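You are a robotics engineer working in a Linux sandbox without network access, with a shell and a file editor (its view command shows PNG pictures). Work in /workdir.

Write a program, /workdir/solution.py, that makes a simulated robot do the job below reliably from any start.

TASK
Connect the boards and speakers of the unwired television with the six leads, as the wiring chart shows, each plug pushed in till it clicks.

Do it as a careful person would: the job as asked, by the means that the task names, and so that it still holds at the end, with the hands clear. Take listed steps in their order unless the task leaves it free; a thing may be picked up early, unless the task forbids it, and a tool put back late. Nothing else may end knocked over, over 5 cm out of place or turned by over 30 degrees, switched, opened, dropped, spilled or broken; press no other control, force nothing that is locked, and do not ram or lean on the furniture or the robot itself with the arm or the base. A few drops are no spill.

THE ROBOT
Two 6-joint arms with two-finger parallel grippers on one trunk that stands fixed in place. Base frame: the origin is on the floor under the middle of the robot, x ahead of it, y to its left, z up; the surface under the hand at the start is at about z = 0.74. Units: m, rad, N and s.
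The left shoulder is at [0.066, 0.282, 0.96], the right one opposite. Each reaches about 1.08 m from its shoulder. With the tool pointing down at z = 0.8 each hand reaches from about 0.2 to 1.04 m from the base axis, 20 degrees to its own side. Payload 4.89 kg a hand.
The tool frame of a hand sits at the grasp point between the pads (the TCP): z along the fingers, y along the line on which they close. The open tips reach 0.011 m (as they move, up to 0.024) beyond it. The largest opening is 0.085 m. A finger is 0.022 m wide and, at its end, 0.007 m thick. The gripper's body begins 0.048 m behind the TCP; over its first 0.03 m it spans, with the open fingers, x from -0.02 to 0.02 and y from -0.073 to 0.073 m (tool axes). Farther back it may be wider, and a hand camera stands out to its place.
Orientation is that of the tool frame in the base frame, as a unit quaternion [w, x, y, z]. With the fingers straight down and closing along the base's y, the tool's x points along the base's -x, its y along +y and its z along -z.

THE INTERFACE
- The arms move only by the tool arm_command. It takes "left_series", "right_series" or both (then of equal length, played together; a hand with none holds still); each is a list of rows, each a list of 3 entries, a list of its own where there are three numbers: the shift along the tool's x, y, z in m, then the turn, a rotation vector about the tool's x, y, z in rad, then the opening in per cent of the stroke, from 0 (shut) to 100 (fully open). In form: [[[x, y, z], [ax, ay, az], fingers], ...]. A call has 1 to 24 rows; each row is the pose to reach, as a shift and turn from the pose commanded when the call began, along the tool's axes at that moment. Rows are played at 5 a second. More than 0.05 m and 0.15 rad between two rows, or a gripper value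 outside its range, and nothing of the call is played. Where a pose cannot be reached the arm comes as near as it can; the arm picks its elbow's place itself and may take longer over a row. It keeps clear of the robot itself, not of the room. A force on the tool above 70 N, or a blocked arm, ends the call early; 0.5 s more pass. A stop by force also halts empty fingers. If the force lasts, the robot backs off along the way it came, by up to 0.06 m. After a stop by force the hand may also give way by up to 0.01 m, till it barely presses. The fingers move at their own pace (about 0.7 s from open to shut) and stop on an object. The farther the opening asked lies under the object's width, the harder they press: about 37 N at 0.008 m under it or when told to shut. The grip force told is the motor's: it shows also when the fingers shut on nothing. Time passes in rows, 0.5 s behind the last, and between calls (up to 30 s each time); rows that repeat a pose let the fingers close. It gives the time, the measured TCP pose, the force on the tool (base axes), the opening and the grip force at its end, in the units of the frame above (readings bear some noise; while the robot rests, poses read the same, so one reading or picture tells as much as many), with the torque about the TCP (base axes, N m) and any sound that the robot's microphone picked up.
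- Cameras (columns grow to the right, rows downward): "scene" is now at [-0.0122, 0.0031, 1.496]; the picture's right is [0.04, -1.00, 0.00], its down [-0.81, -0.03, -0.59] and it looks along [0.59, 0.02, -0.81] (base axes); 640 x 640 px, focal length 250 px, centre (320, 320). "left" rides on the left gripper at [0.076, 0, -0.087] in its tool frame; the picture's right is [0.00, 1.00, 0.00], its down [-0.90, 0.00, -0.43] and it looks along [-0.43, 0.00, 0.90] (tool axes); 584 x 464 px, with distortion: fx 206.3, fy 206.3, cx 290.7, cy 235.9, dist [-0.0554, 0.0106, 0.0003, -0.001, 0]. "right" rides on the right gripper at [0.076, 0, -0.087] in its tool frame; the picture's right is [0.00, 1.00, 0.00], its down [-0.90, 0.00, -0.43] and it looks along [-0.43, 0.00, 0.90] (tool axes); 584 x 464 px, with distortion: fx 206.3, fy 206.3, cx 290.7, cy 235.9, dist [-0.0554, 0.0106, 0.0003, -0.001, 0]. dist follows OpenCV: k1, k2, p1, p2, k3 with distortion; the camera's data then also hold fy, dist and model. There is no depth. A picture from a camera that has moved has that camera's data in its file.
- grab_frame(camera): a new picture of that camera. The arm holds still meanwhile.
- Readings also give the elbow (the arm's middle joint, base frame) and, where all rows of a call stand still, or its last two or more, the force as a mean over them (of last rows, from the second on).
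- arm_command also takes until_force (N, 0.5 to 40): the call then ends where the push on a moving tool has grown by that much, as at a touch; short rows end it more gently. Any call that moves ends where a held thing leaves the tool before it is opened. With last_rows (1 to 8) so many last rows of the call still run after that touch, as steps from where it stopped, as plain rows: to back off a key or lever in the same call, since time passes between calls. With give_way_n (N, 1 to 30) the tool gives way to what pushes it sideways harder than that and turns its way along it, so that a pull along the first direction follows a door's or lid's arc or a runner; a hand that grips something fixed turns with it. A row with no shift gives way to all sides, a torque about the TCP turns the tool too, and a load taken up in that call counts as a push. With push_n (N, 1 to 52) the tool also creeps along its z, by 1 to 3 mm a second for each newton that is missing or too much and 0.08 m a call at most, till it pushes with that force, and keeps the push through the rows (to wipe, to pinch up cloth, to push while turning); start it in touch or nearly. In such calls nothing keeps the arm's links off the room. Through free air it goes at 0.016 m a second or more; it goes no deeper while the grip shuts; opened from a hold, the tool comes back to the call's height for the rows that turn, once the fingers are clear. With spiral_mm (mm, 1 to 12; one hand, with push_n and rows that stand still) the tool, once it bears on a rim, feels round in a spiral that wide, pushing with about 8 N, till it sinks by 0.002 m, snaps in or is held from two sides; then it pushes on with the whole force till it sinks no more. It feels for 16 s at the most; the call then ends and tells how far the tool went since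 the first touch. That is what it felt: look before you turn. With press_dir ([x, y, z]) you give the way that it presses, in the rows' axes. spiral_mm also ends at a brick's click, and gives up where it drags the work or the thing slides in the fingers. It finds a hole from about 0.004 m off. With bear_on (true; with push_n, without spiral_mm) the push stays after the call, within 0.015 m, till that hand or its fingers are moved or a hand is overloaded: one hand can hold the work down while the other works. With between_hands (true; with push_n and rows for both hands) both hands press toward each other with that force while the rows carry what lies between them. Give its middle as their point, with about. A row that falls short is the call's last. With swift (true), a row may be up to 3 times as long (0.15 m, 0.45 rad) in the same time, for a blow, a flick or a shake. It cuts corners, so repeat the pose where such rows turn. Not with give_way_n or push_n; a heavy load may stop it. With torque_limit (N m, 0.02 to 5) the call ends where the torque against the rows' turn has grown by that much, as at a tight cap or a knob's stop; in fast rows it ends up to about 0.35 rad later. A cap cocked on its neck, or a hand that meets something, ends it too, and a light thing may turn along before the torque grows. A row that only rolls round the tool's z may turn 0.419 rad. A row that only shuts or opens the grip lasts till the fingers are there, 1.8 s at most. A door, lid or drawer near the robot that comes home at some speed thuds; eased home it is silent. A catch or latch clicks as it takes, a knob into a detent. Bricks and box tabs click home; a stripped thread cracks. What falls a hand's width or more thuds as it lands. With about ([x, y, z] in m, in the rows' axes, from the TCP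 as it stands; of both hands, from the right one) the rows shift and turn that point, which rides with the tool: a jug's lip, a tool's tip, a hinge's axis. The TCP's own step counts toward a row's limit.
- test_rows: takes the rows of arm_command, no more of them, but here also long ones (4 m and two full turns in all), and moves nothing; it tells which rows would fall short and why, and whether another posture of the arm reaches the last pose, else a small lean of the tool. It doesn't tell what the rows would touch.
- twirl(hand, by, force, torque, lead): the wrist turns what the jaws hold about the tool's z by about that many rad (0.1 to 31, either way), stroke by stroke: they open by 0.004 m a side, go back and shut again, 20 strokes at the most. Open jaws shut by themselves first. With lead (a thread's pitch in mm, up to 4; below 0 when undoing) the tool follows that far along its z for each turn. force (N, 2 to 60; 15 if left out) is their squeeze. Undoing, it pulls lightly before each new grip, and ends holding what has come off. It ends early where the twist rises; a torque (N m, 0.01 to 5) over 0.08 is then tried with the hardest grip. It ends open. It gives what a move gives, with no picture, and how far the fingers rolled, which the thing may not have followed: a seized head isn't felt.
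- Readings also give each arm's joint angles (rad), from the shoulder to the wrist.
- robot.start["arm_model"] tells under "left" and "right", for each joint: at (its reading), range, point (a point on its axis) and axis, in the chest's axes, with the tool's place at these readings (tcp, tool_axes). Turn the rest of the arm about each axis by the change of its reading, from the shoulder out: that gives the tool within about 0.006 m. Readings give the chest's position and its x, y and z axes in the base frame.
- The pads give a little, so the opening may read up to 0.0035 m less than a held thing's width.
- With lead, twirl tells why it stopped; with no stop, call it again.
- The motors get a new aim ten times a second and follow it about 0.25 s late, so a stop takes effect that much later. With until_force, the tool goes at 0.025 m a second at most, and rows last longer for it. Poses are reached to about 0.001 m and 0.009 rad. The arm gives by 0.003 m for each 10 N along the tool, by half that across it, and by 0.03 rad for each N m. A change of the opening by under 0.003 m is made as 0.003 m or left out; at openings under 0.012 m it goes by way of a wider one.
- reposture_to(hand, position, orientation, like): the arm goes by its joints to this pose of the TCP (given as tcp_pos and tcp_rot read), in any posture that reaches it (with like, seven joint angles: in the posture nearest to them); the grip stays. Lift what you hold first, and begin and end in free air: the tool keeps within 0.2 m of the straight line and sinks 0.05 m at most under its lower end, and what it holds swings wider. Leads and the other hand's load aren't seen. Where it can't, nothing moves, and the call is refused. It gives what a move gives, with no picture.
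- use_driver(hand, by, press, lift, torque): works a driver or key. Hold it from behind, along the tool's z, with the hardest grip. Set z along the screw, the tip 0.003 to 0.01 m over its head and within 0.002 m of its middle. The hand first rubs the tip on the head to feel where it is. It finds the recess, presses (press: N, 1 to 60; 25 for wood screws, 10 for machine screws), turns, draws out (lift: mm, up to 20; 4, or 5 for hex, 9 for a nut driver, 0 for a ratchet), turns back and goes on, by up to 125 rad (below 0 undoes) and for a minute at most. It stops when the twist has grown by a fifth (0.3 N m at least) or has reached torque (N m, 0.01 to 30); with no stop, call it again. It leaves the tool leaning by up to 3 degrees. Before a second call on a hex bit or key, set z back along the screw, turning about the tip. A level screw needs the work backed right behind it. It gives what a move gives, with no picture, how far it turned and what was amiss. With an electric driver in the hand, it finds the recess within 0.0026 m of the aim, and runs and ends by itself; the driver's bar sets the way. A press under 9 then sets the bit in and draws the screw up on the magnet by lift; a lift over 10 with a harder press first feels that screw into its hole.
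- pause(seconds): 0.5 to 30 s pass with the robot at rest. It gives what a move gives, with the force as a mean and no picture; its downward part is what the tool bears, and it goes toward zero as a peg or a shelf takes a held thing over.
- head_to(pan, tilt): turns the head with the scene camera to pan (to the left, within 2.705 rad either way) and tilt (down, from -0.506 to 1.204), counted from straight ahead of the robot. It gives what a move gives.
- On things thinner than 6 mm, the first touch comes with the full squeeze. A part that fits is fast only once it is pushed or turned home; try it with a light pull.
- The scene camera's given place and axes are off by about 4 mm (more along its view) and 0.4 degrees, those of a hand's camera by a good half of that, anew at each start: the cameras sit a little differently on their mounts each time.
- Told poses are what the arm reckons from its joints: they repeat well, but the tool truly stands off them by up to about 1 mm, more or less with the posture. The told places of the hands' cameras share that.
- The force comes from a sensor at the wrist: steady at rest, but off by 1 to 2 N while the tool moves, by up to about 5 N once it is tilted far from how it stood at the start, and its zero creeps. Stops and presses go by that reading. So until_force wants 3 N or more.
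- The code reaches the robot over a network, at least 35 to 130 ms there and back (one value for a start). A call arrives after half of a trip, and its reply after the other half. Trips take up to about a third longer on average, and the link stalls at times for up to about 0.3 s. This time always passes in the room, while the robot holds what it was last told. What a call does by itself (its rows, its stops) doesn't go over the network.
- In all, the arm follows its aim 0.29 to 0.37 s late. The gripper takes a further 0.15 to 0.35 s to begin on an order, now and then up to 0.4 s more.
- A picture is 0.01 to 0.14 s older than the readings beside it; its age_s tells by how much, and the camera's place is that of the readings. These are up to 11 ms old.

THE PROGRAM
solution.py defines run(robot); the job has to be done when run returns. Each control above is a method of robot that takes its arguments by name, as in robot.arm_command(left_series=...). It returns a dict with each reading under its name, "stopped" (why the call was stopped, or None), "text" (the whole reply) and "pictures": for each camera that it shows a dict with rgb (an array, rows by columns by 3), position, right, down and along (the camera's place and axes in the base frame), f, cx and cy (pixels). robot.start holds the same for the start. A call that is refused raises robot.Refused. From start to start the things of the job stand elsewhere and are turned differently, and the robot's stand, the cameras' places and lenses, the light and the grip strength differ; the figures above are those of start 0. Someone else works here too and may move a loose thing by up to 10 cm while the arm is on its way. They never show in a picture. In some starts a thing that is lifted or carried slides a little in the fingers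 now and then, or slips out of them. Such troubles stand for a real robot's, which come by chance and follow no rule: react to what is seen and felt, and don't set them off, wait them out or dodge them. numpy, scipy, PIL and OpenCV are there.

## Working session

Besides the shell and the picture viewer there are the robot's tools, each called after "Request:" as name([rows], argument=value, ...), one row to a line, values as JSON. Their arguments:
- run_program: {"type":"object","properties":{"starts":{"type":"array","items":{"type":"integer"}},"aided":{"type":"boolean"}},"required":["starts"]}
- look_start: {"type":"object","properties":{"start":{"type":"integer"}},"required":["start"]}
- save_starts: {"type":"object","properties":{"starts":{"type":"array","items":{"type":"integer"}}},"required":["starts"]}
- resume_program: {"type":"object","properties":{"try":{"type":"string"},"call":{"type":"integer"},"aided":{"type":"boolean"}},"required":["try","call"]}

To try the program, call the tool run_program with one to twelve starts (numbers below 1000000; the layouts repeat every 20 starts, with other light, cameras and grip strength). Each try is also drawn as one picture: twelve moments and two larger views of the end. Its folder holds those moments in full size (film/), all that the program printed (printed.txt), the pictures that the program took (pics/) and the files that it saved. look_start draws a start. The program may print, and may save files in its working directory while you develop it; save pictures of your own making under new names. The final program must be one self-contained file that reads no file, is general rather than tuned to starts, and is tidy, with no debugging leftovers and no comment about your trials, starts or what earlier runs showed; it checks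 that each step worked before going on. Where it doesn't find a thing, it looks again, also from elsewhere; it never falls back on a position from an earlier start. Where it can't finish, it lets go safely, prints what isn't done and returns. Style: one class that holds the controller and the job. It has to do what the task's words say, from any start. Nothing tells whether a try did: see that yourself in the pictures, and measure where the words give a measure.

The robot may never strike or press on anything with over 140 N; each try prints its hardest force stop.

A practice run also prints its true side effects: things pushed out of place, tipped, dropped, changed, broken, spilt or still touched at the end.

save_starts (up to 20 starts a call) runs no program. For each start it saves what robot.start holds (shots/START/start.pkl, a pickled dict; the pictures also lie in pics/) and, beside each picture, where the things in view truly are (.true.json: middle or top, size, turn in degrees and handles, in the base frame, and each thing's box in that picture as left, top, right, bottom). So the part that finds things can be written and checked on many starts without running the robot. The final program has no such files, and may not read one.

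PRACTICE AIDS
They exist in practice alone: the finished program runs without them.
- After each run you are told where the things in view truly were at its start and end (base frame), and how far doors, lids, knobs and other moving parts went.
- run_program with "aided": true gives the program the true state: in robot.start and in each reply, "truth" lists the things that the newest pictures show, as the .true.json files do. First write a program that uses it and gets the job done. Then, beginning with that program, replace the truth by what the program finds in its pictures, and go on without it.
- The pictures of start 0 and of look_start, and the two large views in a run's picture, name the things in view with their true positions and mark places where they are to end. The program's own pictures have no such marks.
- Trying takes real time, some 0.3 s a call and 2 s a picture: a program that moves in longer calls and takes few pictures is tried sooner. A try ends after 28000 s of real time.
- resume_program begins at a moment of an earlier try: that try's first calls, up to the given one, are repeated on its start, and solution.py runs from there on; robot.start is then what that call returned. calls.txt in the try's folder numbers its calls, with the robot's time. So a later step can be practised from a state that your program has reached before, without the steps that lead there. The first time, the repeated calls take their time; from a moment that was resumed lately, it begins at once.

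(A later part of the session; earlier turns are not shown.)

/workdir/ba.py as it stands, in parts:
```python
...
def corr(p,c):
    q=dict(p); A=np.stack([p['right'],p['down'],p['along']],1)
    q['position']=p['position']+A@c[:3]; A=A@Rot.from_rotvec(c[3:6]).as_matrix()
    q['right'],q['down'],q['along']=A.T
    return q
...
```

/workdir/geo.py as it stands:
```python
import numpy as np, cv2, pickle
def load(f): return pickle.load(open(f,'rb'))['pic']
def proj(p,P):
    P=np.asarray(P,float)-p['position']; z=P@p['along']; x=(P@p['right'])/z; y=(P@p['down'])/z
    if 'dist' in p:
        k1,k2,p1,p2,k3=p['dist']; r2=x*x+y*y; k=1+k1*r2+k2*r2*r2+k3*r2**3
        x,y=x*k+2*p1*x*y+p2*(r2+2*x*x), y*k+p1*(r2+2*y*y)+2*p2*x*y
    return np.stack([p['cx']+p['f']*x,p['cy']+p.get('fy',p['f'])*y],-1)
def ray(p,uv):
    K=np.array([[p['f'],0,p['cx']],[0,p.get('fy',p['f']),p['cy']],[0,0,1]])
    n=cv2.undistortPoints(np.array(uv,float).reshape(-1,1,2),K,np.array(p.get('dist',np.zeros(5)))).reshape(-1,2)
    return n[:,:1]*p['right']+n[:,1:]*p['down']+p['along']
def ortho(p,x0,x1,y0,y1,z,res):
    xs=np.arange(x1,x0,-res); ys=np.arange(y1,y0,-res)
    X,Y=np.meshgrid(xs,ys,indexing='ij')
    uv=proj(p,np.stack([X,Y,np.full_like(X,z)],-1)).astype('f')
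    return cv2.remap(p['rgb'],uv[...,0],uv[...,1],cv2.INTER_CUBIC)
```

View /workdir/v/a.png

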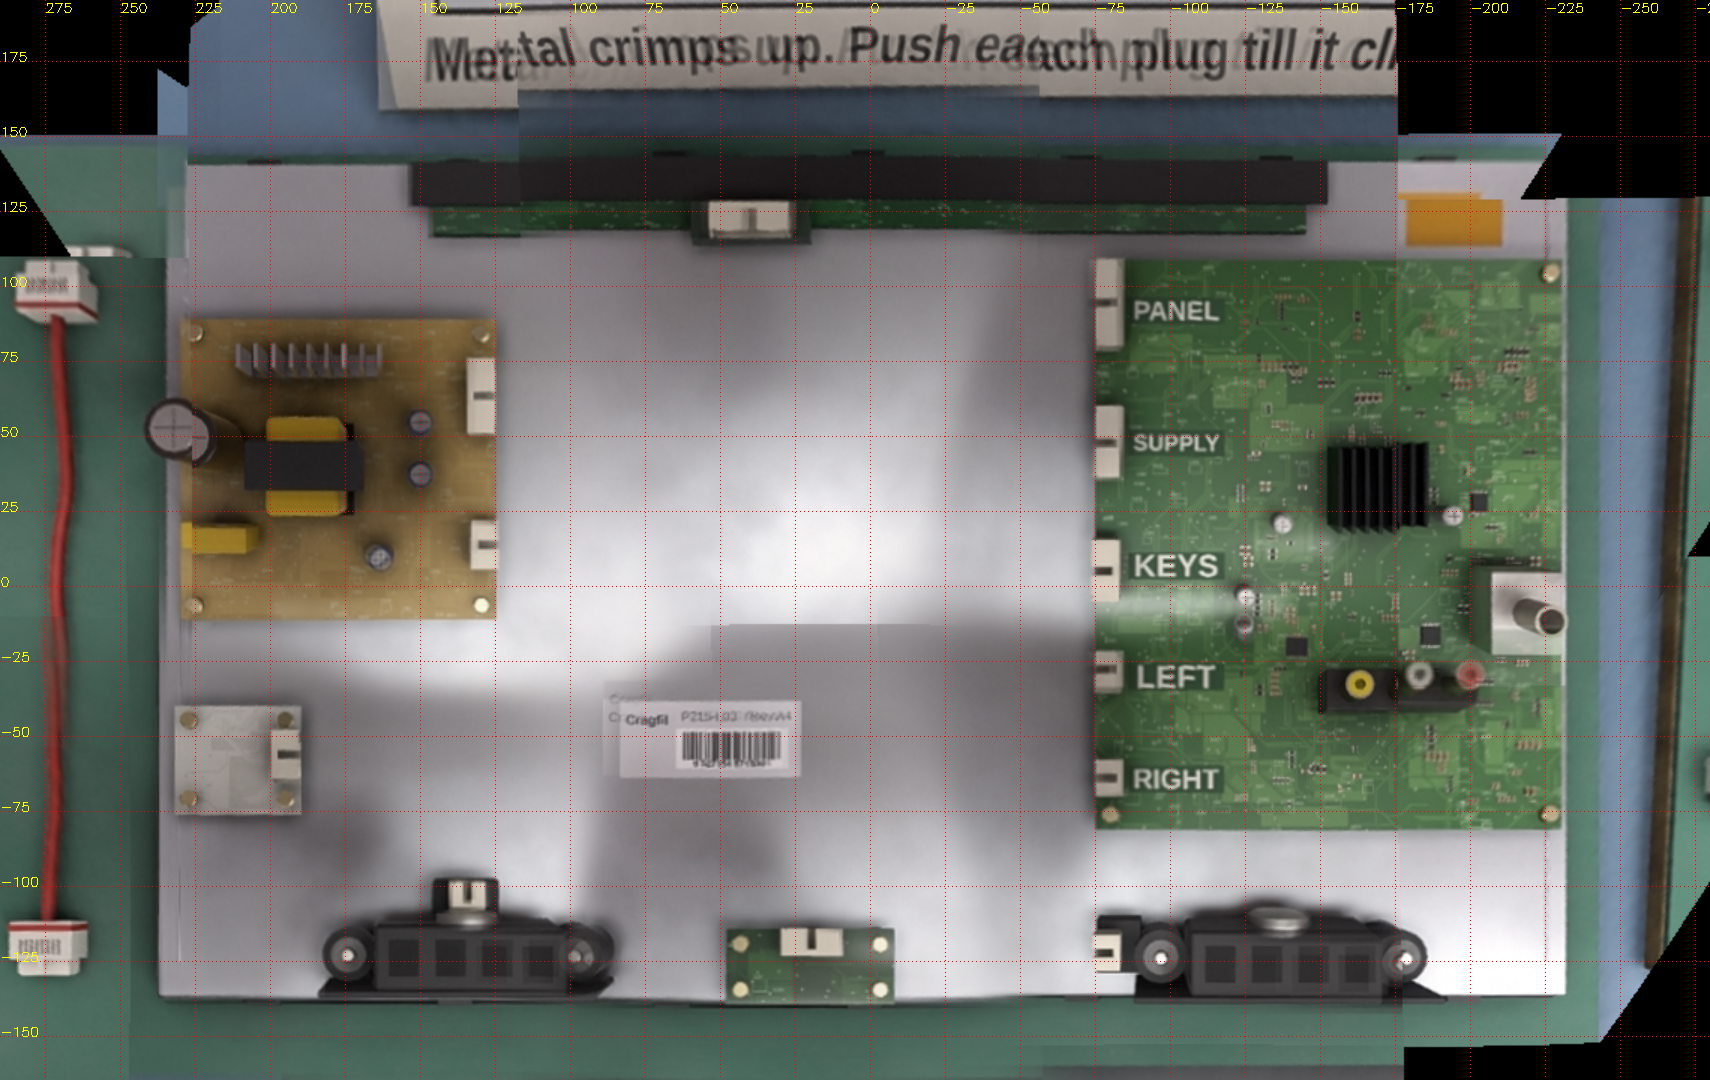

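```bash
cd /workdir; mkdir -p src; cat > src/a_head.py <<'E'
"""Wires the television: six leads, twelve plugs, each pushed home till it clicks.

Plugs, sockets, the set and the fingers are modelled as coloured boxes and found by
comparing the colour steps across their edges with the pictures. Poses are 4x4 matrices
in metres. A plug's frame sits in the front face of its body, x along the nose and z
through the crimps; it equals the frame of its socket when the plug is home.
"""
from types import SimpleNamespace

import cv2
import numpy as np
from scipy.spatial.transform import Rotation

MM = 0.001
DEG = np.pi / 180

# Heights over the table (mm) of the surfaces on which a plug can lie, and of the socket axes.
MAT, CHASSIS, BOARD, SOCKET_AXIS = 8, 23, 33, 37.7
TABLE_Z = 0.74

# Socket mouths in the set's frame: x, y (mm) and the heading (degrees) in which a plug enters.
SOCKETS = {
    "source board": (117, 40, 0),
    "main PANEL": (92, -75, -90),
    "main SUPPLY": (48, -75, -90),
    "main KEYS": (7, -75, -90),
    "main LEFT": (-30, -75, -90),
    "main RIGHT": (-64, -75, -90),
    "right speaker": (-120, -75, -90),
    "key board": (-114, 20, 180),
    "left speaker": (-98, 135, 180),
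    "LED board": (-58, 190, 90),
    "power, LED outlet": (14, 125, 90),
    "power, supply outlet": (62, 125, 90),
}

# The wiring chart. Width and length are in mm. The first socket is plugged first; the free
# plug is meanwhile laid down at `rest` (x, y in mm, heading in degrees, in the set's frame).
LEADS = {
    "green": SimpleNamespace(width=11, length=150, sockets=("main RIGHT", "right speaker"), rest=(-64, 100, 90)),
    "yellow": SimpleNamespace(width=15, length=190, sockets=("LED board", "power, LED outlet"), rest=(-25, -22, -70)),
    "blue": SimpleNamespace(width=11, length=254, sockets=("left speaker", "main LEFT"), rest=(95, -20, -60)),
    "grey": SimpleNamespace(width=19, length=195, sockets=("key board", "main KEYS"), rest=(100, 30, 10)),
    "white": SimpleNamespace(width=27, length=170, sockets=("source board", "main PANEL"), rest=(-75, 55, 170)),
    "red": SimpleNamespace(width=23, length=216, sockets=("power, supply outlet", "main SUPPLY"), rest=(62, -118, -90)),
}

COLOURS = {
    "plastic": (205, 198, 192), "crimps": (140, 135, 132), "socket": (205, 195, 180), "slot": (85, 78, 68),
    "red": (160, 48, 45), "yellow": (180, 145, 40), "green": (45, 120, 62), "blue": (40, 58, 135),
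    "grey": (105, 105, 103), "white": (200, 198, 194), "steel": (165, 162, 172), "board": (70, 115, 68),
    "paper board": (145, 115, 65), "pale board": (160, 155, 152), "black": (38, 38, 40),
    "pad": (30, 30, 31), "finger": (70, 70, 72),
}
TEXTURED = ("crimps", "slot", "board", "paper board")
E
cat > src/b_vision.py <<'E'


def frame(xyz=(0, 0, 0), yaw=0.0, pitch=0.0, roll=0.0):
    pose = np.eye(4)
    pose[:3, :3] = Rotation.from_euler("ZYX", [yaw, pitch, roll]).as_matrix()
    pose[:3, 3] = xyz
    return pose


def angles(pose):
    """Yaw, pitch and roll of a pose."""
    return (np.arctan2(pose[1, 0], pose[0, 0]), -np.arcsin(np.clip(pose[2, 0], -1, 1)),
            np.arctan2(pose[2, 1], pose[2, 2]))


def shifted(pose, shift):
    moved = pose.copy()
    moved[:3, 3] += shift
    return moved


def apply(pose, points):
    return np.asarray(points) @ pose[:3, :3].T + pose[:3, 3]


def wrap(angle):
    return (angle + np.pi) % (2 * np.pi) - np.pi


def distance(a, b):
    return np.linalg.norm(a[:3, 3] - b[:3, 3])


# A model is a list of boxes: (colour, x from, x to, y from, y to, z from, z to), in mm.

def plug_model(colour):
    half = LEADS[colour].width / 2
    return [("plastic", -14, 0, -half, half, -4.5, 4.5),
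            ("plastic", 0, 5.8, 2 - half, half - 2, -2.7, 2.7),
            (colour, -13.6, -10.7, -half - 0.1, half + 0.1, -4.6, 4.6),
            ("crimps", -7.8, -2.3, 3.9 - half, half - 3.9, 4.4, 4.55),
            (colour, -24, -14, -0.9 - half / 12, 0.9 + half / 12, -1.4, 1.4)]


def socket_model(name):
    half = next(lead.width for lead in LEADS.values() if name in lead.sockets) / 2 + 0.1
    return [("socket", 0, 8.4, -half, half, 3.2, 4.7), ("slot", 0, 6.4, -1.3, 1.3, 4.6, 4.75)]


def socket_frame(name):
    x, y, heading = SOCKETS[name]
    return frame(np.array([x, y, SOCKET_AXIS]) * MM, heading * DEG)


def set_model():
    boxes = [("steel", -140, 143, -240, 240, 20, CHASSIS), ("board", -81, 109, -230, -75, 31.4, BOARD),
             ("paper board", -11, 89, 125, 230, 31.4, BOARD), ("pale board", -76, -40, 190, 232, 31.4, BOARD),
             ("board", -139, -114, -8, 48, 31.4, BOARD), ("black", -136, -111, 92, 178, CHASSIS, 45),
             ("black", -136, -111, -178, -92, CHASSIS, 45), ("black", -111, -98, 124, 146, CHASSIS, BOARD),
             ("black", -131, -109, -92, -75, CHASSIS, BOARD), ("black", 121, 143, -150, 150, CHASSIS, 25),
             ("black", 117, 128, 21, 59, CHASSIS, BOARD), ("black", 20, 46, -178, -152, BOARD, 43)]
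    for name in SOCKETS:
        for colour, *span in socket_model(name):
            ends = apply(socket_frame(name), np.reshape(span, (3, 2)).T * MM) / MM
            boxes.append((colour, *np.sort(ends, axis=0).T.ravel()))
    return boxes


def finger_model():
    """The wide open fingers in the tool's frame."""
    boxes = []
    for side in (-1, 1):
        boxes += [("pad", -10.6, 10.8, *sorted((side * 42.7, side * 44.3)), -24.8, 9.8),
                  ("finger", -10.8, 11, *sorted((side * 44.3, side * 49.6)), -25, 10),
                  ("pad", -9, 8, *sorted((side * 46, side * 56)), -50, -2)]
    return boxes


def edge_pairs(model, eye, gap, count):
    """Pairs of points, `gap` apart as seen from `eye`, with the colour step expected between them."""
    rng = np.random.default_rng(0)
    spans = np.array([box[1:] for box in model], float).reshape(-1, 3, 2) * MM
    names = [box[0] for box in model]
    tries = count * 30
    picked = spans[rng.integers(len(model), size=tries)]
    middles = rng.uniform(picked[..., 0] - gap, picked[..., 1] + gap)
    across = np.cross(middles - eye, rng.normal(size=(tries, 3)))
    across *= gap / 2 / np.linalg.norm(across, axis=1, keepdims=True)
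    rays = np.stack([middles + across, middles - across]) - eye
    crossings = (spans - eye[:, None]) / rays[:, :, None, :, None]
    entries = crossings.min(-1)
    depths = np.where(entries.max(-1) < crossings.max(-1).min(-1), entries.max(-1), np.inf)
    hit, box = np.isfinite(depths.min(-1)), depths.argmin(-1)
    face = np.take_along_axis(entries.argmax(-1), box[..., None], -1)[..., 0]
    shade = np.log(np.array([COLOURS[name] for name in names]) + 10.0)[box]
    step = shade[0] - shade[1]
    plain = ~np.isin(names, TEXTURED)[box[0]]
    kinds = [hit[0] & ~hit[1], hit.all(0) & (np.linalg.norm(step, axis=1) > 0.2),
             hit.all(0) & (box[0] == box[1]) & (face[0] == face[1]) & plain]
    edges = np.r_[np.flatnonzero(kinds[0]), np.flatnonzero(kinds[1])[::2]]
    edges, flats = rng.permutation(edges)[:count], np.flatnonzero(kinds[2])[:count // 3]
    keep = np.r_[edges, flats]
    kind = np.argmax(kinds, axis=0)[keep]
    step = np.where(kind[:, None] == 1, step[keep], shade[0, keep] - np.log(110.0))
    size = np.linalg.norm(step, axis=1)
    return SimpleNamespace(points=eye + rays[:, keep] * depths.min(-1).min(0)[keep, None], kind=kind,
                           way=np.float32(step / size[:, None]), size=np.float32(size),
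                           weight=np.float32(np.where(kind == 2, -0.6 / max(len(flats), 1), 1 / len(edges))))


def agreement(step, kind, way, size):
    """How well seen colour steps fit an outline (kind 0), a known edge (1) or break a plain face (2)."""
    seen = np.sqrt(np.einsum("...i,...i", step, step))
    along = np.einsum("...i,...i", step, way)
    match = along - 0.6 * np.sqrt(np.maximum(seen ** 2 - along ** 2, 0))
    contrast = seen / (seen + 0.25)
    value = np.where(kind == 1, match / (np.abs(match) + 0.35 * size),
                     np.where((kind == 0) & (along < 0), 0.5 * contrast, contrast))
    return np.nan_to_num(value)


def pixels(view, local):
    """Pixel columns and rows of points given in the camera's frame."""
    depth = np.maximum(local[..., 2], 0.005)
    x, y = local[..., 0] / depth, local[..., 1] / depth
    k1, k2, p1, p2, k3 = view.dist
    r2 = np.minimum(x * x + y * y, 4)
    radial = 1 + r2 * (k1 + r2 * (k2 + r2 * k3))
    return (np.float32(view.cx + view.fx * (x * radial + 2 * p1 * x * y + p2 * (r2 + 2 * x * x))),
            np.float32(view.cy + view.fy * (y * radial + p1 * (r2 + 2 * y * y) + 2 * p2 * x * y)))


def shades(view, local):
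    """Log colours at a table of points in the camera's frame; NaN where nothing can be seen."""
    return cv2.remap(view.log, *pixels(view, local), cv2.INTER_LINEAR, borderValue=(np.nan,) * 3)


def make_view(picture, offset=(0, 0, 0)):
    """A picture with its camera's pose; `offset` corrects the camera's place, in the base frame."""
    pose = np.eye(4)
    pose[:3] = np.column_stack([picture["right"], picture["down"], picture["along"], picture["position"]])
    smooth = cv2.GaussianBlur(np.float32(picture["rgb"]), (0, 0), 0.5)
    return SimpleNamespace(pose=shifted(pose, offset), log=np.log(smooth + 10), fx=picture["f"],
                           fy=picture.get("fy", picture["f"]), cx=picture["cx"], cy=picture["cy"],
                           dist=[float(k) for k in picture.get("dist", [0] * 5)])


def blank_gripper(view, tool, opening):
    """Marks the pixels that the hand's own fingers and body cover."""
    half, tip = opening / 2 / MM, fingertip(opening) / MM
    mask = np.zeros(view.log.shape[:2], np.uint8)
    parts = [[(11, half, half + 7.5, tip), (11, half, half + 7.5, tip - 38)],
             [(9, half + 3, half + 15, tip - 10), (13, half + 3, half + 22, tip - 38)],
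             [(18, half + 1, half + 28, tip - 42), (24, 5, 76, -60)],
             [(20, 0, 73, -42), (40, 0, 73, -70)]]
    for side in (-1, 1):
        for part in parts:
            corners = [(x, side * y, z) for wide, *ys, z in part for x in (-wide, wide) for y in ys]
            outline = pixels(view, apply(np.linalg.inv(view.pose) @ tool, np.array(corners) * MM))
            cv2.fillConvexPoly(mask, cv2.convexHull(np.int32(np.round(np.column_stack(outline)))), 1)
    view.log[mask > 0] = np.nan


def fingertip(opening):
    """How far the fingertips reach beyond the TCP at this opening."""
    return np.sqrt(0.05715 ** 2 - (opening / 2 - 0.0049) ** 2) - 0.0327


def scan(view, model, middle, reach, starts, gap, keep, count=90):
    """Best places for a model within `reach` of `middle`, for each orientation and height in `starts`."""
    cell = gap / 2.5
    margin = int(max(abs(v) for box in model for v in box[1:]) * 1.3 * MM / cell) + 4
    size = int(reach / cell) + margin
    ticks = np.arange(-size, size + 1) * cell
    best, chosen, flat = -1.0, 0, {}
    for index, start in enumerate(starts):
        top = max(apply(start, np.reshape(model[0][1:], (3, 2)).T * MM)[:, 2])
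        if round(top, 4) not in flat:
            ground = np.stack(np.broadcast_arrays(ticks[:, None] + middle[0], ticks + middle[1], top), -1)
            flat[round(top, 4)] = shades(view, apply(np.linalg.inv(view.pose), ground))
        image = flat[round(top, 4)]
        pairs = cached_top_pairs(tuple(model), round(angles(start)[2], 2), gap, count)
        cells = np.round(pairs.points @ start[:2, :3].T / cell).astype(int) + margin
        span = 2 * (size - margin)
        total = 0
        for k, ((i, j), (m, n)) in enumerate(zip(*cells)):
            step = image[i:i + span:2, j:j + span:2] - image[m:m + span:2, n:n + span:2]
            total = total + pairs.weight[k] * agreement(step, pairs.kind[k], pairs.way[k], pairs.size[k])
        chosen, best = np.where(total > best, index, chosen), np.maximum(total, best)
    best = np.float32(best)
    peaks = np.argwhere(best == cv2.dilate(best, np.ones((5, 5))))
    peaks = sorted(map(tuple, peaks), key=lambda peak: -best[peak])[:keep]
    return [(float(best[i, j]), shifted(starts[chosen[i, j]], [middle[0] + ticks[margin + 2 * i],
                                                               middle[1] + ticks[margin + 2 * j], 0]))
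            for i, j in peaks]


@lru_cache(maxsize=None)
def cached_top_pairs(model, roll, gap, count):
    return edge_pairs(model, 3.0 * np.array([0.001, np.sin(roll) + 0.001, np.cos(roll)]), gap, count)


def fit(views, model, start, spread, gap, count=250, rounds=10, pull=0.002):
    """Refines a pose; `spread` holds the doubt along (mm) and about (degrees) its own axes."""
    rng = np.random.default_rng(1)
    spread = np.array(spread) * np.repeat([MM, DEG], 3)
    to_camera = [np.linalg.inv(view.pose) @ start for view in views]
    pairs = [edge_pairs(model, np.linalg.inv(relative)[:3, 3], gap, count) for relative in to_camera]

    def poses_and_scores(samples):
        moves = np.tile(np.eye(4), (len(samples), 1, 1))
        moves[:, :3, :3] = Rotation.from_rotvec(samples[:, 3:] * spread[3:]).as_matrix()
        moves[:, :3, 3] = samples[:, :3] * spread[:3]
        total = 0
        for view, relative, pair in zip(views, to_camera, pairs):
            placed = np.float32(relative @ moves)
            local = np.float32(pair.points.reshape(-1, 3)) @ placed[:, :3, :3].swapaxes(1, 2) + placed[:, None, :3, 3]
            near, far = np.split(shades(view, local), 2, axis=1)
            total = total + agreement(near - far, pair.kind, pair.way, pair.size) @ pair.weight
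        return start @ moves, total / len(views)

    mean, scatter = np.zeros(6), np.diag(1.0 * (spread > 0))
    for _ in range(rounds):
        samples = rng.multivariate_normal(mean, scatter, 40 * np.count_nonzero(spread))
        scores = poses_and_scores(samples)[1] - pull * (samples ** 2).sum(1)
        elite = samples[np.argsort(-scores)[:len(samples) // 8]]
        mean, scatter = elite.mean(0), 0.75 * np.cov(elite.T) + 0.25 * scatter
    poses, scores = poses_and_scores(mean[None])
    return float(scores[0]), poses[0]
E
sed -i 's/^from types import SimpleNamespace/from functools import lru_cache\nfrom types import SimpleNamespace/' src/a_head.py
cat > vis.py <<'E'
import pickle,json,time,glob,sys
exec(open('/workdir/src/a_head.py').read()+open('/workdir/src/b_vision.py').read())
def toolpose(r,h):
    q=r[h+'_tcp_rot']; T=np.eye(4); T[:3,:3]=Rotation.from_quat([q[1],q[2],q[3],q[0]]).as_matrix(); T[:3,3]=r[h+'_tcp_pos']; return T
def draw(im,view,model,pose,sc,org=(0,0),col=(255,0,255)):
    for b in model:
        s=np.reshape(b[1:],(3,2))*MM
        C=np.array([[s[0,i],s[1,j],s[2,k]] for i in(0,1) for j in(0,1) for k in(0,1)])
        u=(np.column_stack(pixels(view,apply(np.linalg.inv(view.pose)@pose,C)))-org+0.5)*sc
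        for a,c in [(1,3),(3,7),(7,5),(5,1)]:
            cv2.line(im,tuple(np.int32(u[a]*16)),tuple(np.int32(u[c]*16)),col,1,cv2.LINE_AA,4)
def crop(rgb,view,model,pose,half=30,sc=4):
    u=np.int32(np.ravel(pixels(view,apply(np.linalg.inv(view.pose)@pose,[[0,0,0]]))))-half
    o=cv2.warpAffine(rgb,np.float32([[sc,0,-(u[0]-0.5)*sc-0.5],[0,sc,-(u[1]-0.5)*sc-0.5]]),(2*half*sc,)*2,flags=cv2.INTER_CUBIC)
    draw(o,view,model,pose,sc,u); return o
def tile(ims,cols,f='/workdir/v/a.png'):
    ims=list(ims)
    while len(ims)%cols: ims.append(np.zeros_like(ims[0]))
    cv2.imwrite(f,np.vstack([np.hstack(ims[i:i+cols]) for i in range(0,len(ims),cols)])[:,:,::-1])
E
cat > t4.py <<'E'
from vis import *
for s in range(20):
    st=pickle.load(open(f'shots/{s}/start.pkl','rb')); row='%2d'%s
    for h in ['left','right']:
        v=make_view(st['pictures'][h]); T=toolpose(st,h); t0=time.time()
        sc,P=fit([v],finger_model(),T,(1.5,1.5,1.5,0,0,0),2.5*MM,count=600)
        sc,P=fit([v],finger_model(),P,(.5,.5,.5,0,0,0),1.0*MM,count=1000)
        off=-(np.linalg.inv(T)@P)[:3,3]
        row+='  %s %.2f off %s cam %s'%(h,sc,np.round(off/MM,1),np.round(((np.linalg.inv(T)@v.pose)[:3,3]+off)/MM,1))
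    v=make_view(st['pictures']['scene']); t0=time.time()
    r=scan(v,set_model(),(0.72,0.1),0.35,[frame((0,0,TABLE_Z),a*DEG) for a in range(-24,25,3)],12*MM,2,count=240)
    print(row,' TV',[(round(a,2),np.round(b[:2,3],3),round(angles(b)[0]/DEG)) for a,b in r],'%.1fs'%(time.time()-t0))
import ba
c=np.load('cal0.npy'); 
for n in ['m0_0','m0_4','m1_2','m2_3','q0','q1']:
    d=pickle.load(open(f'runs/005_start0/{n}.pkl','rb')); T=toolpose(d['read'],'left')
    for pic in [d['pic'],ba.corr(d['pic'],c)]:
        v=make_view(pic)
        sc,P=fit([v],finger_model(),T,(1.5,1.5,1.5,0,0,0),2.5*MM,count=600)
        sc,P=fit([v],finger_model(),P,(.5,.5,.5,0,0,0),1.0*MM,count=1000)
        print(n,round(sc,2),np.round(-(np.linalg.inv(T)@P)[:3,3]/MM,2),end='   ')
    print()
E
python3 t4.py
```

```text
 0  left 0.44 off [-1.9 -1.3  1.4] cam [ 75.2  -1.3 -85.2]  right 0.41 off [ 1.2  3.2 -0.3] cam [ 76.7   3.2 -88.7]  TV [(0.01, array([0.662, 0.138]), 0), (-0.04, array([ 0.394, -0.236]), -6)] 3.7s
 1  left 0.35 off [-0.6 -1.3 -2.1] cam [ 74.4  -0.2 -88.5]  right 0.41 off [ 0.8 -0.3  3.7] cam [ 76.5  -0.  -84.4]  TV [(-0.06, array([0.883, 0.081]), 0), (-0.06, array([0.845, 0.081]), -3)] 3.3s
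 2  left 0.43 off [-1.8 -0.7  0.4] cam [ 74.7   0.  -86.2]  right 0.44 off [ 1.3 -0.6  0.4] cam [ 76.9  -0.8 -87.4]  TV [(0.05, array([0.874, 0.033]), 0), (-0.03, array([ 0.566, -0.111]), -3)] 2.8s
 3  left 0.33 off [0.9 0.8 0.8] cam [ 75.7   0.6 -85.7]  right 0.31 off [-2.4 -0.9  2.3] cam [ 73.4  -0.8 -85.4]  TV [(-0.03, array([ 0.451, -0.246]), 3), (-0.03, array([0.778, 0.138]), 0)] 3.0s
 4  left 0.40 off [ 2.3 -1.7 -0.5] cam [ 79.3  -1.3 -86.9]  right 0.44 off [ 5.  -0.2  0.6] cam [ 80.7  -0.4 -87.6]  TV [(0.04, array([0.758, 0.138]), 0), (-0.02, array([ 0.422, -0.207]), 9)] 3.3s
 5  left 0.37 off [-1.1 -0.2 -2. ] cam [ 75.3   0.8 -88.7]  right 0.31 off [-0.1 -0.6 -0.7] cam [ 75.5  -0.8 -88.6]  TV [(0.04, array([0.749, 0.186]), 0), (-0.02, array([ 0.422, -0.178]), 9)] 3.3s
 6  left 0.42 off [-0.1 -1.2  2.1] cam [ 76.8  -1.1 -84.5]  right 0.38 off [ 0.4 -2.   1.6] cam [ 76.3  -2.3 -86.3]  TV [(0.01, array([0.768, 0.129]), 0), (-0.03, array([0.97 , 0.254]), -12)] 3.2s
 7  left 0.36 off [-2.6 -0.6  2.9] cam [ 73.8  -1.  -83.9]  right 0.40 off [1.4 0.  2.9] cam [ 77.1   0.  -85. ]  TV [(0.11, array([0.71 , 0.071]), 0), (-0.03, array([0.413, 0.282]), 18)] 3.0s
 8  left 0.37 off [ 0.4  2.2 -1.6] cam [ 76.8   1.1 -88.1]  right 0.43 off [ 1.8 -1.8 -0.3] cam [ 77.   -1.7 -88.4]  TV [(0.01, array([0.701, 0.081]), 0), (-0.03, array([ 0.384, -0.092]), -3)] 2.8s
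 9  left 0.22 off [ 2.9  0.3 -2.3] cam [ 79.    1.7 -88.3]  right 0.43 off [-0.6  2.3  2.9] cam [ 75.3   2.1 -85.2]  TV [(0.01, array([0.806, 0.186]), 0), (-0.02, array([ 0.49 , -0.226]), 3)] 3.2s
10  left 0.40 off [ 0.2 -1.9 -2.4] cam [ 76.9  -1.1 -88.8]  right 0.40 off [ 2.3  0.8 -0.9] cam [ 78.2   0.7 -89.1]  TV [(0.0, array([0.816, 0.234]), 0), (-0.03, array([ 0.48 , -0.236]), 9)] 3.3s
11  left 0.44 off [-0.7 -0.  -0.5] cam [ 75.    0.9 -87.1]  right 0.46 off [-1.8 -3.   3.3] cam [ 74.1  -3.2 -84.3]  TV [(0.09, array([0.662, 0.09 ]), 0), (-0.03, array([0.394, 0.426]), 6)] 3.2s
12  left 0.38 off [ 1.8 -0.2 -1. ] cam [ 77.    0.7 -87.4]  right 0.40 off [ 2.  -1.5  0.3] cam [ 77.6  -1.5 -87.6]  TV [(0.05, array([0.71 , 0.129]), 0), (-0.05, array([ 0.384, -0.082]), 9)] 3.3s
13  left 0.44 off [0.8 4.  0.7] cam [ 77.    2.6 -86.3]  right 0.39 off [ 0.2 -0.7  2.7] cam [ 75.7  -0.7 -85.4]  TV [(0.04, array([0.72 , 0.081]), 0), (-0.04, array([0.403, 0.359]), 0)] 2.9s
14  left 0.41 off [ 0.8  4.6 -3.9] cam [ 77.6   4.6 -90.7]  right 0.37 off [ 3.5 -0.5 -2.6] cam [ 79.1  -0.4 -91. ]  TV [(-0.02, array([0.662, 0.234]), 0), (-0.04, array([ 0.374, -0.15 ]), -24)] 3.2s
15  left 0.34 off [-1.3  4.3  1.5] cam [ 75.5   3.5 -84.8]  right 0.41 off [ 1.8 -1.   2.1] cam [ 77.4  -0.9 -85.8]  TV [(-0.02, array([0.768, 0.081]), 0), (-0.05, array([0.451, 0.359]), 0)] 3.2s
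16  left 0.42 off [-0.3 -0.1 -2.6] cam [ 76.4   0.3 -89. ]  right 0.37 off [2.4 0.6 0.5] cam [ 78.2   0.4 -87.5]  TV [(0.1, array([0.768, 0.09 ]), 0), (-0.03, array([0.47 , 0.407]), -3)] 3.1s
17  left 0.43 off [-2.   2.7  0.8] cam [ 74.6   2.4 -85.8]  right 0.44 off [ 0.3 -1.1 -0.7] cam [ 75.9  -1.3 -88.4]  TV [(-0.03, array([0.816, 0.244]), 0), (-0.03, array([ 0.48 , -0.188]), 9)] 3.1s
18  left 0.43 off [ 0.8  1.9 -0.4] cam [ 76.9   0.8 -86.9]  right 0.43 off [ 1.3 -1.2  2.8] cam [ 76.8  -1.2 -85.1]  TV [(-0.03, array([0.47 , 0.033]), -3), (-0.03, array([0.48 , 0.426]), -21)] 3.0s
19  left 0.40 off [-2.5  1.6  2.9] cam [ 72.4   1.2 -84. ]  right 0.39 off [ 0.6  2.6 -1.8] cam [ 76.7   2.4 -89.8]  TV [(0.08, array([0.874, 0.129]), 0), (-0.04, array([0.566, 0.129]), -3)] 3.3s
m0_0 0.42 [-1.25 -1.41  1.63]   m0_0 0.42 [-0.49 -0.26  0.96]   
m0_4 0.42 [-1.45 -1.08  1.17]   m0_4 0.42 [-0.55  0.06  0.54]   
m1_2 0.41 [-0.34 -2.45  1.67]   m1_2 0.43 [ 0.51 -1.31  1.01]   
m2_3 0.41 [-0.45 -0.08  1.16]   m2_3 0.4 [0.39 1.09 0.49]   
q0 0.42 [-1.21 -1.25  1.03]   q0 0.41 [-0.42 -0.11  0.44]   
q1 0.41 [-0.2  -2.46  0.91]   q1 0.41 [ 0.66 -1.28  0.31]   
```

```bash
cd /workdir; cat > t5.py <<'E'
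from vis import *
for n in ['m%d_%d'%(k,i) for k in range(3) for i in (0,2,3,5)]+['q0','q1','q2','q3','s1','s4']:
    d=pickle.load(open(f'runs/005_start0/{n}.pkl','rb')); T=toolpose(d['read'],'left'); v=make_view(d['pic'])
    M=np.linalg.inv(T)@v.pose
    N=np.array([[0,-0.9030,-0.4296],[1,0,0],[0,-0.4296,0.9030]])
    print(n,np.round(M[:3,3]/MM,1),'base',np.round(T[:3,:3]@(M[:3,3]/MM-[76,0,-87.3]),1),'rot',np.round(Rotation.from_matrix(M[:3,:3]@N.T).as_rotvec()*1000,1),d['read']['left_tcp_pos'])
E
python3 t5.py
```

```text
m0_0 [ 76.4   0.1 -86.9] base [-0.4  0.1 -0.4] rot [-0.9  1.1  0.8] [0.755, 0.0398, 0.8326]
m0_2 [ 76.8  -0.2 -86.9] base [-0.8 -0.2 -0.4] rot [-0.8  0.9  0.8] [0.6051, 0.1603, 0.8327]
m0_3 [ 76.6  -0.2 -86.6] base [-0.6 -0.2 -0.7] rot [-0.7  0.4  0.5] [0.6159, 0.2904, 0.8331]
m0_5 [ 76.7   0.  -86.5] base [-0.7  0.  -0.8] rot [-0.4  0.7  0.7] [0.7757, 0.1596, 0.8333]
m1_0 [ 75.8   0.9 -86.7] base [-0.9  0.2 -0.6] rot [-2.6  0.1 -2.3] [0.6999, 0.0966, 0.8329]
m1_2 [ 75.7   0.9 -86.7] base [-0.9  0.3 -0.6] rot [-3.7 -1.5  0.8] [0.5497, 0.2161, 0.833]
m1_3 [ 76.1   0.6 -86.6] base [-0.6 -0.1 -0.7] rot [-2.  -2.6  0.7] [0.5593, 0.3464, 0.8326]
m1_5 [ 75.4   0.1 -86.7] base [-0.1  0.6 -0.6] rot [-2.1 -0.1  0.8] [0.7194, 0.2157, 0.8331]
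m2_0 [ 75.8  -1.  -86.9] base [-1.  -0.2 -0.4] rot [ 1.5 -0.3  1.6] [0.6995, -0.0162, 0.8325]
m2_2 [ 75.3  -0.9 -86.4] base [-0.9 -0.7 -0.9] rot [3.1 0.9 1.4] [0.5497, 0.1043, 0.833]
m2_3 [ 75.5  -0.9 -86.4] base [-0.9 -0.5 -0.9] rot [3.1 0.8 1.3] [0.5599, 0.2343, 0.8332]
m2_5 [ 75.7  -1.  -86.4] base [-1.  -0.3 -0.9] rot [ 1.  -0.4  1.2] [0.7198, 0.1037, 0.8329]
q0 [ 76.7  -0.  -86.9] base [-0.7 -0.  -0.4] rot [0.3 1.2 0.1] [0.5855, 0.4601, 0.8124]
q1 [ 75.8   0.9 -86.6] base [-0.9  0.2 -0.7] rot [-3.1 -0.5  0.9] [0.5302, 0.5161, 0.8129]
q2 [ 75.6  -1.  -86.6] base [-1.  -0.4 -0.7] rot [1.1 0.3 0.6] [0.5299, 0.4038, 0.8129]
q3 [ 74.7  -0.4 -86.7] base [-1.4 -0.2 -0.6] rot [ 0.9 -1.5  0.5] [0.499, 0.4472, 0.8127]
s1 [ 75.9  -0.8 -86.6] base [-0.8 -0.6 -0.4] rot [ 0.9 -0.4  0.3] [0.6943, -0.0051, 0.8422]
s4 [ 75.8  -1.4 -86.7] base [-1.4 -0.6 -0.2] rot [ 1.8 -0.5 -1.7] [0.64, -0.0248, 0.8219]
```

```bash
cd /workdir; python3 - <<'E'
s=open('src/b_vision.py').read()
s=s.replace('''        cells = np.round(pairs.points @ start[:2, :3].T / cell).astype(int) + margin
''','''        points, sight = apply(start, pairs.points), np.append(middle, top) - view.pose[:3, 3]
        cells = np.round((points - (points[..., 2:] - top) * sight / sight[2])[..., :2] / cell)
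        cells = np.clip(cells, -margin, margin).astype(int) + margin
''')
s=s.replace('''def make_view(picture, offset=(0, 0, 0)):
    """A picture with its camera's pose; `offset` corrects the camera's place, in the base frame."""
    pose = np.eye(4)
    pose[:3] = np.column_stack([picture["right"], picture["down"], picture["along"], picture["position"]])
''','''def make_view(picture, pose=None):
    """A picture with its camera's pose: the told one, unless a better one is given."""
    if pose is None:
        pose = np.eye(4)
        pose[:3] = np.column_stack([picture["right"], picture["down"], picture["along"], picture["position"]])
''').replace("pose=shifted(pose, offset),","pose=pose,")
open('src/b_vision.py','w').write(s)
E
cat > t4.py <<'E'
from vis import *
ims=[]
for s in range(20):
    st=pickle.load(open(f'shots/{s}/start.pkl','rb')); row='%2d'%s
    v=make_view(st['pictures']['scene']); t0=time.time()
    r=scan(v,set_model(),(0.72,0.1),0.35,[frame((0,0,TABLE_Z),a*DEG) for a in range(-24,25,4)],20*MM,3,count=240)
    f=[fit([v],set_model(),b,(8,8,0,0,0,3),8*MM,count=600) for a,b in r]
    print(row,' TV',[(round(a,2),np.round(b[:2,3],3),round(angles(b)[0]/DEG)) for a,b in r[:2]+f[:2]],'%.1fs'%(time.time()-t0))
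    if s==18:
        im=cv2.resize(st['pictures']['scene']['rgb'][200:400,180:460],None,fx=5,fy=5); draw(im,v,set_model(),f[0][1],5,(180,200)); tile([im],1)
E
python3 t4.py
```

```text
 0  TV [(0.01, array([0.632, 0.14 ]), -4), (-0.02, array([ 0.376, -0.116]), 12), (0.22, array([0.644, 0.132]), 0), (-0.04, array([ 0.385, -0.111]), 14)] 6.0s
 1  TV [(0.06, array([0.856, 0.076]), 0), (-0.03, array([0.872, 0.124]), 8), (0.12, array([0.858, 0.077]), 0), (-0.09, array([0.86 , 0.127]), 2)] 5.2s
 2  TV [(0.01, array([0.856, 0.028]), 4), (-0.01, array([ 0.568, -0.116]), 0), (0.18, array([0.855, 0.035]), 0), (-0.06, array([ 0.572, -0.115]), 2)] 4.9s
 3  TV [(-0.01, array([0.76, 0.14]), 0), (-0.02, array([0.472, 0.156]), 0), (0.17, array([0.757, 0.131]), 1), (-0.07, array([0.456, 0.156]), 1)] 5.0s
 4  TV [(0.05, array([0.744, 0.14 ]), 0), (-0.02, array([ 0.456, -0.036]), 0), (0.19, array([0.741, 0.138]), 0), (-0.03, array([ 0.466, -0.033]), 2)] 5.0s
 5  TV [(0.03, array([0.728, 0.188]), -4), (0.01, array([0.776, 0.188]), -4), (0.19, array([0.737, 0.183]), 0), (-0.02, array([0.779, 0.185]), -2)] 5.1s
 6  TV [(0.03, array([0.744, 0.124]), 0), (-0.02, array([0.424, 0.396]), 4), (0.24, array([0.747, 0.129]), 0), (-0.02, array([0.434, 0.397]), 0)] 5.1s
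 7  TV [(0.01, array([0.408, 0.364]), -24), (-0.02, array([ 0.408, -0.132]), -4), (-0.03, array([0.417, 0.367]), -23), (-0.05, array([ 0.4  , -0.126]), -3)] 5.2s
 8  TV [(-0.0, array([0.68 , 0.076]), 0), (-0.02, array([0.408, 0.044]), 8), (0.19, array([0.682, 0.083]), 0), (-0.04, array([0.4  , 0.041]), 8)] 5.2s
 9  TV [(0.13, array([0.792, 0.188]), 0), (-0.02, array([ 0.488, -0.164]), 4), (0.18, array([0.791, 0.185]), 1), (-0.03, array([ 0.492, -0.166]), 3)] 5.2s
10  TV [(0.07, array([0.792, 0.236]), 0), (-0.0, array([ 0.488, -0.228]), 0), (0.13, array([0.799, 0.232]), -1), (-0.03, array([ 0.494, -0.228]), -3)] 4.8s
11  TV [(0.08, array([0.648, 0.092]), 0), (-0.03, array([ 0.376, -0.244]), -16), (0.18, array([0.649, 0.091]), 0), (-0.06, array([ 0.369, -0.245]), -19)] 5.0s
12  TV [(0.08, array([0.696, 0.124]), 0), (-0.03, array([1.048, 0.236]), -16), (0.21, array([0.699, 0.126]), 0), (-0.08, array([1.04 , 0.241]), -12)] 5.0s
13  TV [(0.02, array([0.696, 0.076]), 0), (-0.02, array([ 0.392, -0.196]), 0), (0.23, array([0.7  , 0.082]), 0), (-0.05, array([ 0.403, -0.195]), 1)] 5.0s
14  TV [(-0.01, array([0.632, 0.236]), -4), (-0.02, array([ 0.376, -0.052]), 12), (0.27, array([0.646, 0.226]), 0), (-0.05, array([ 0.379, -0.053]), 7)] 5.1s
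15  TV [(-0.01, array([0.744, 0.092]), -4), (-0.02, array([0.424, 0.364]), 0), (0.21, array([0.751, 0.083]), 0), (-0.02, array([0.435, 0.354]), -1)] 4.7s
16  TV [(0.06, array([0.744, 0.092]), -4), (-0.02, array([0.44 , 0.364]), 0), (0.15, array([0.751, 0.089]), 0), (-0.02, array([0.448, 0.359]), 1)] 4.5s
17  TV [(0.14, array([0.792, 0.236]), 0), (-0.01, array([ 0.488, -0.244]), 4), (0.16, array([0.795, 0.236]), 0), (-0.06, array([ 0.491, -0.243]), 6)] 5.3s
18  TV [(0.03, array([0.76 , 0.028]), 0), (-0.0, array([0.472, 0.028]), -4), (0.14, array([0.757, 0.028]), 0), (-0.04, array([0.478, 0.024]), -4)] 5.1s
19  TV [(0.05, array([0.856, 0.124]), 0), (-0.02, array([0.568, 0.252]), 0), (0.18, array([0.854, 0.126]), 0), (-0.05, array([0.574, 0.237]), -1)] 5.3s
```

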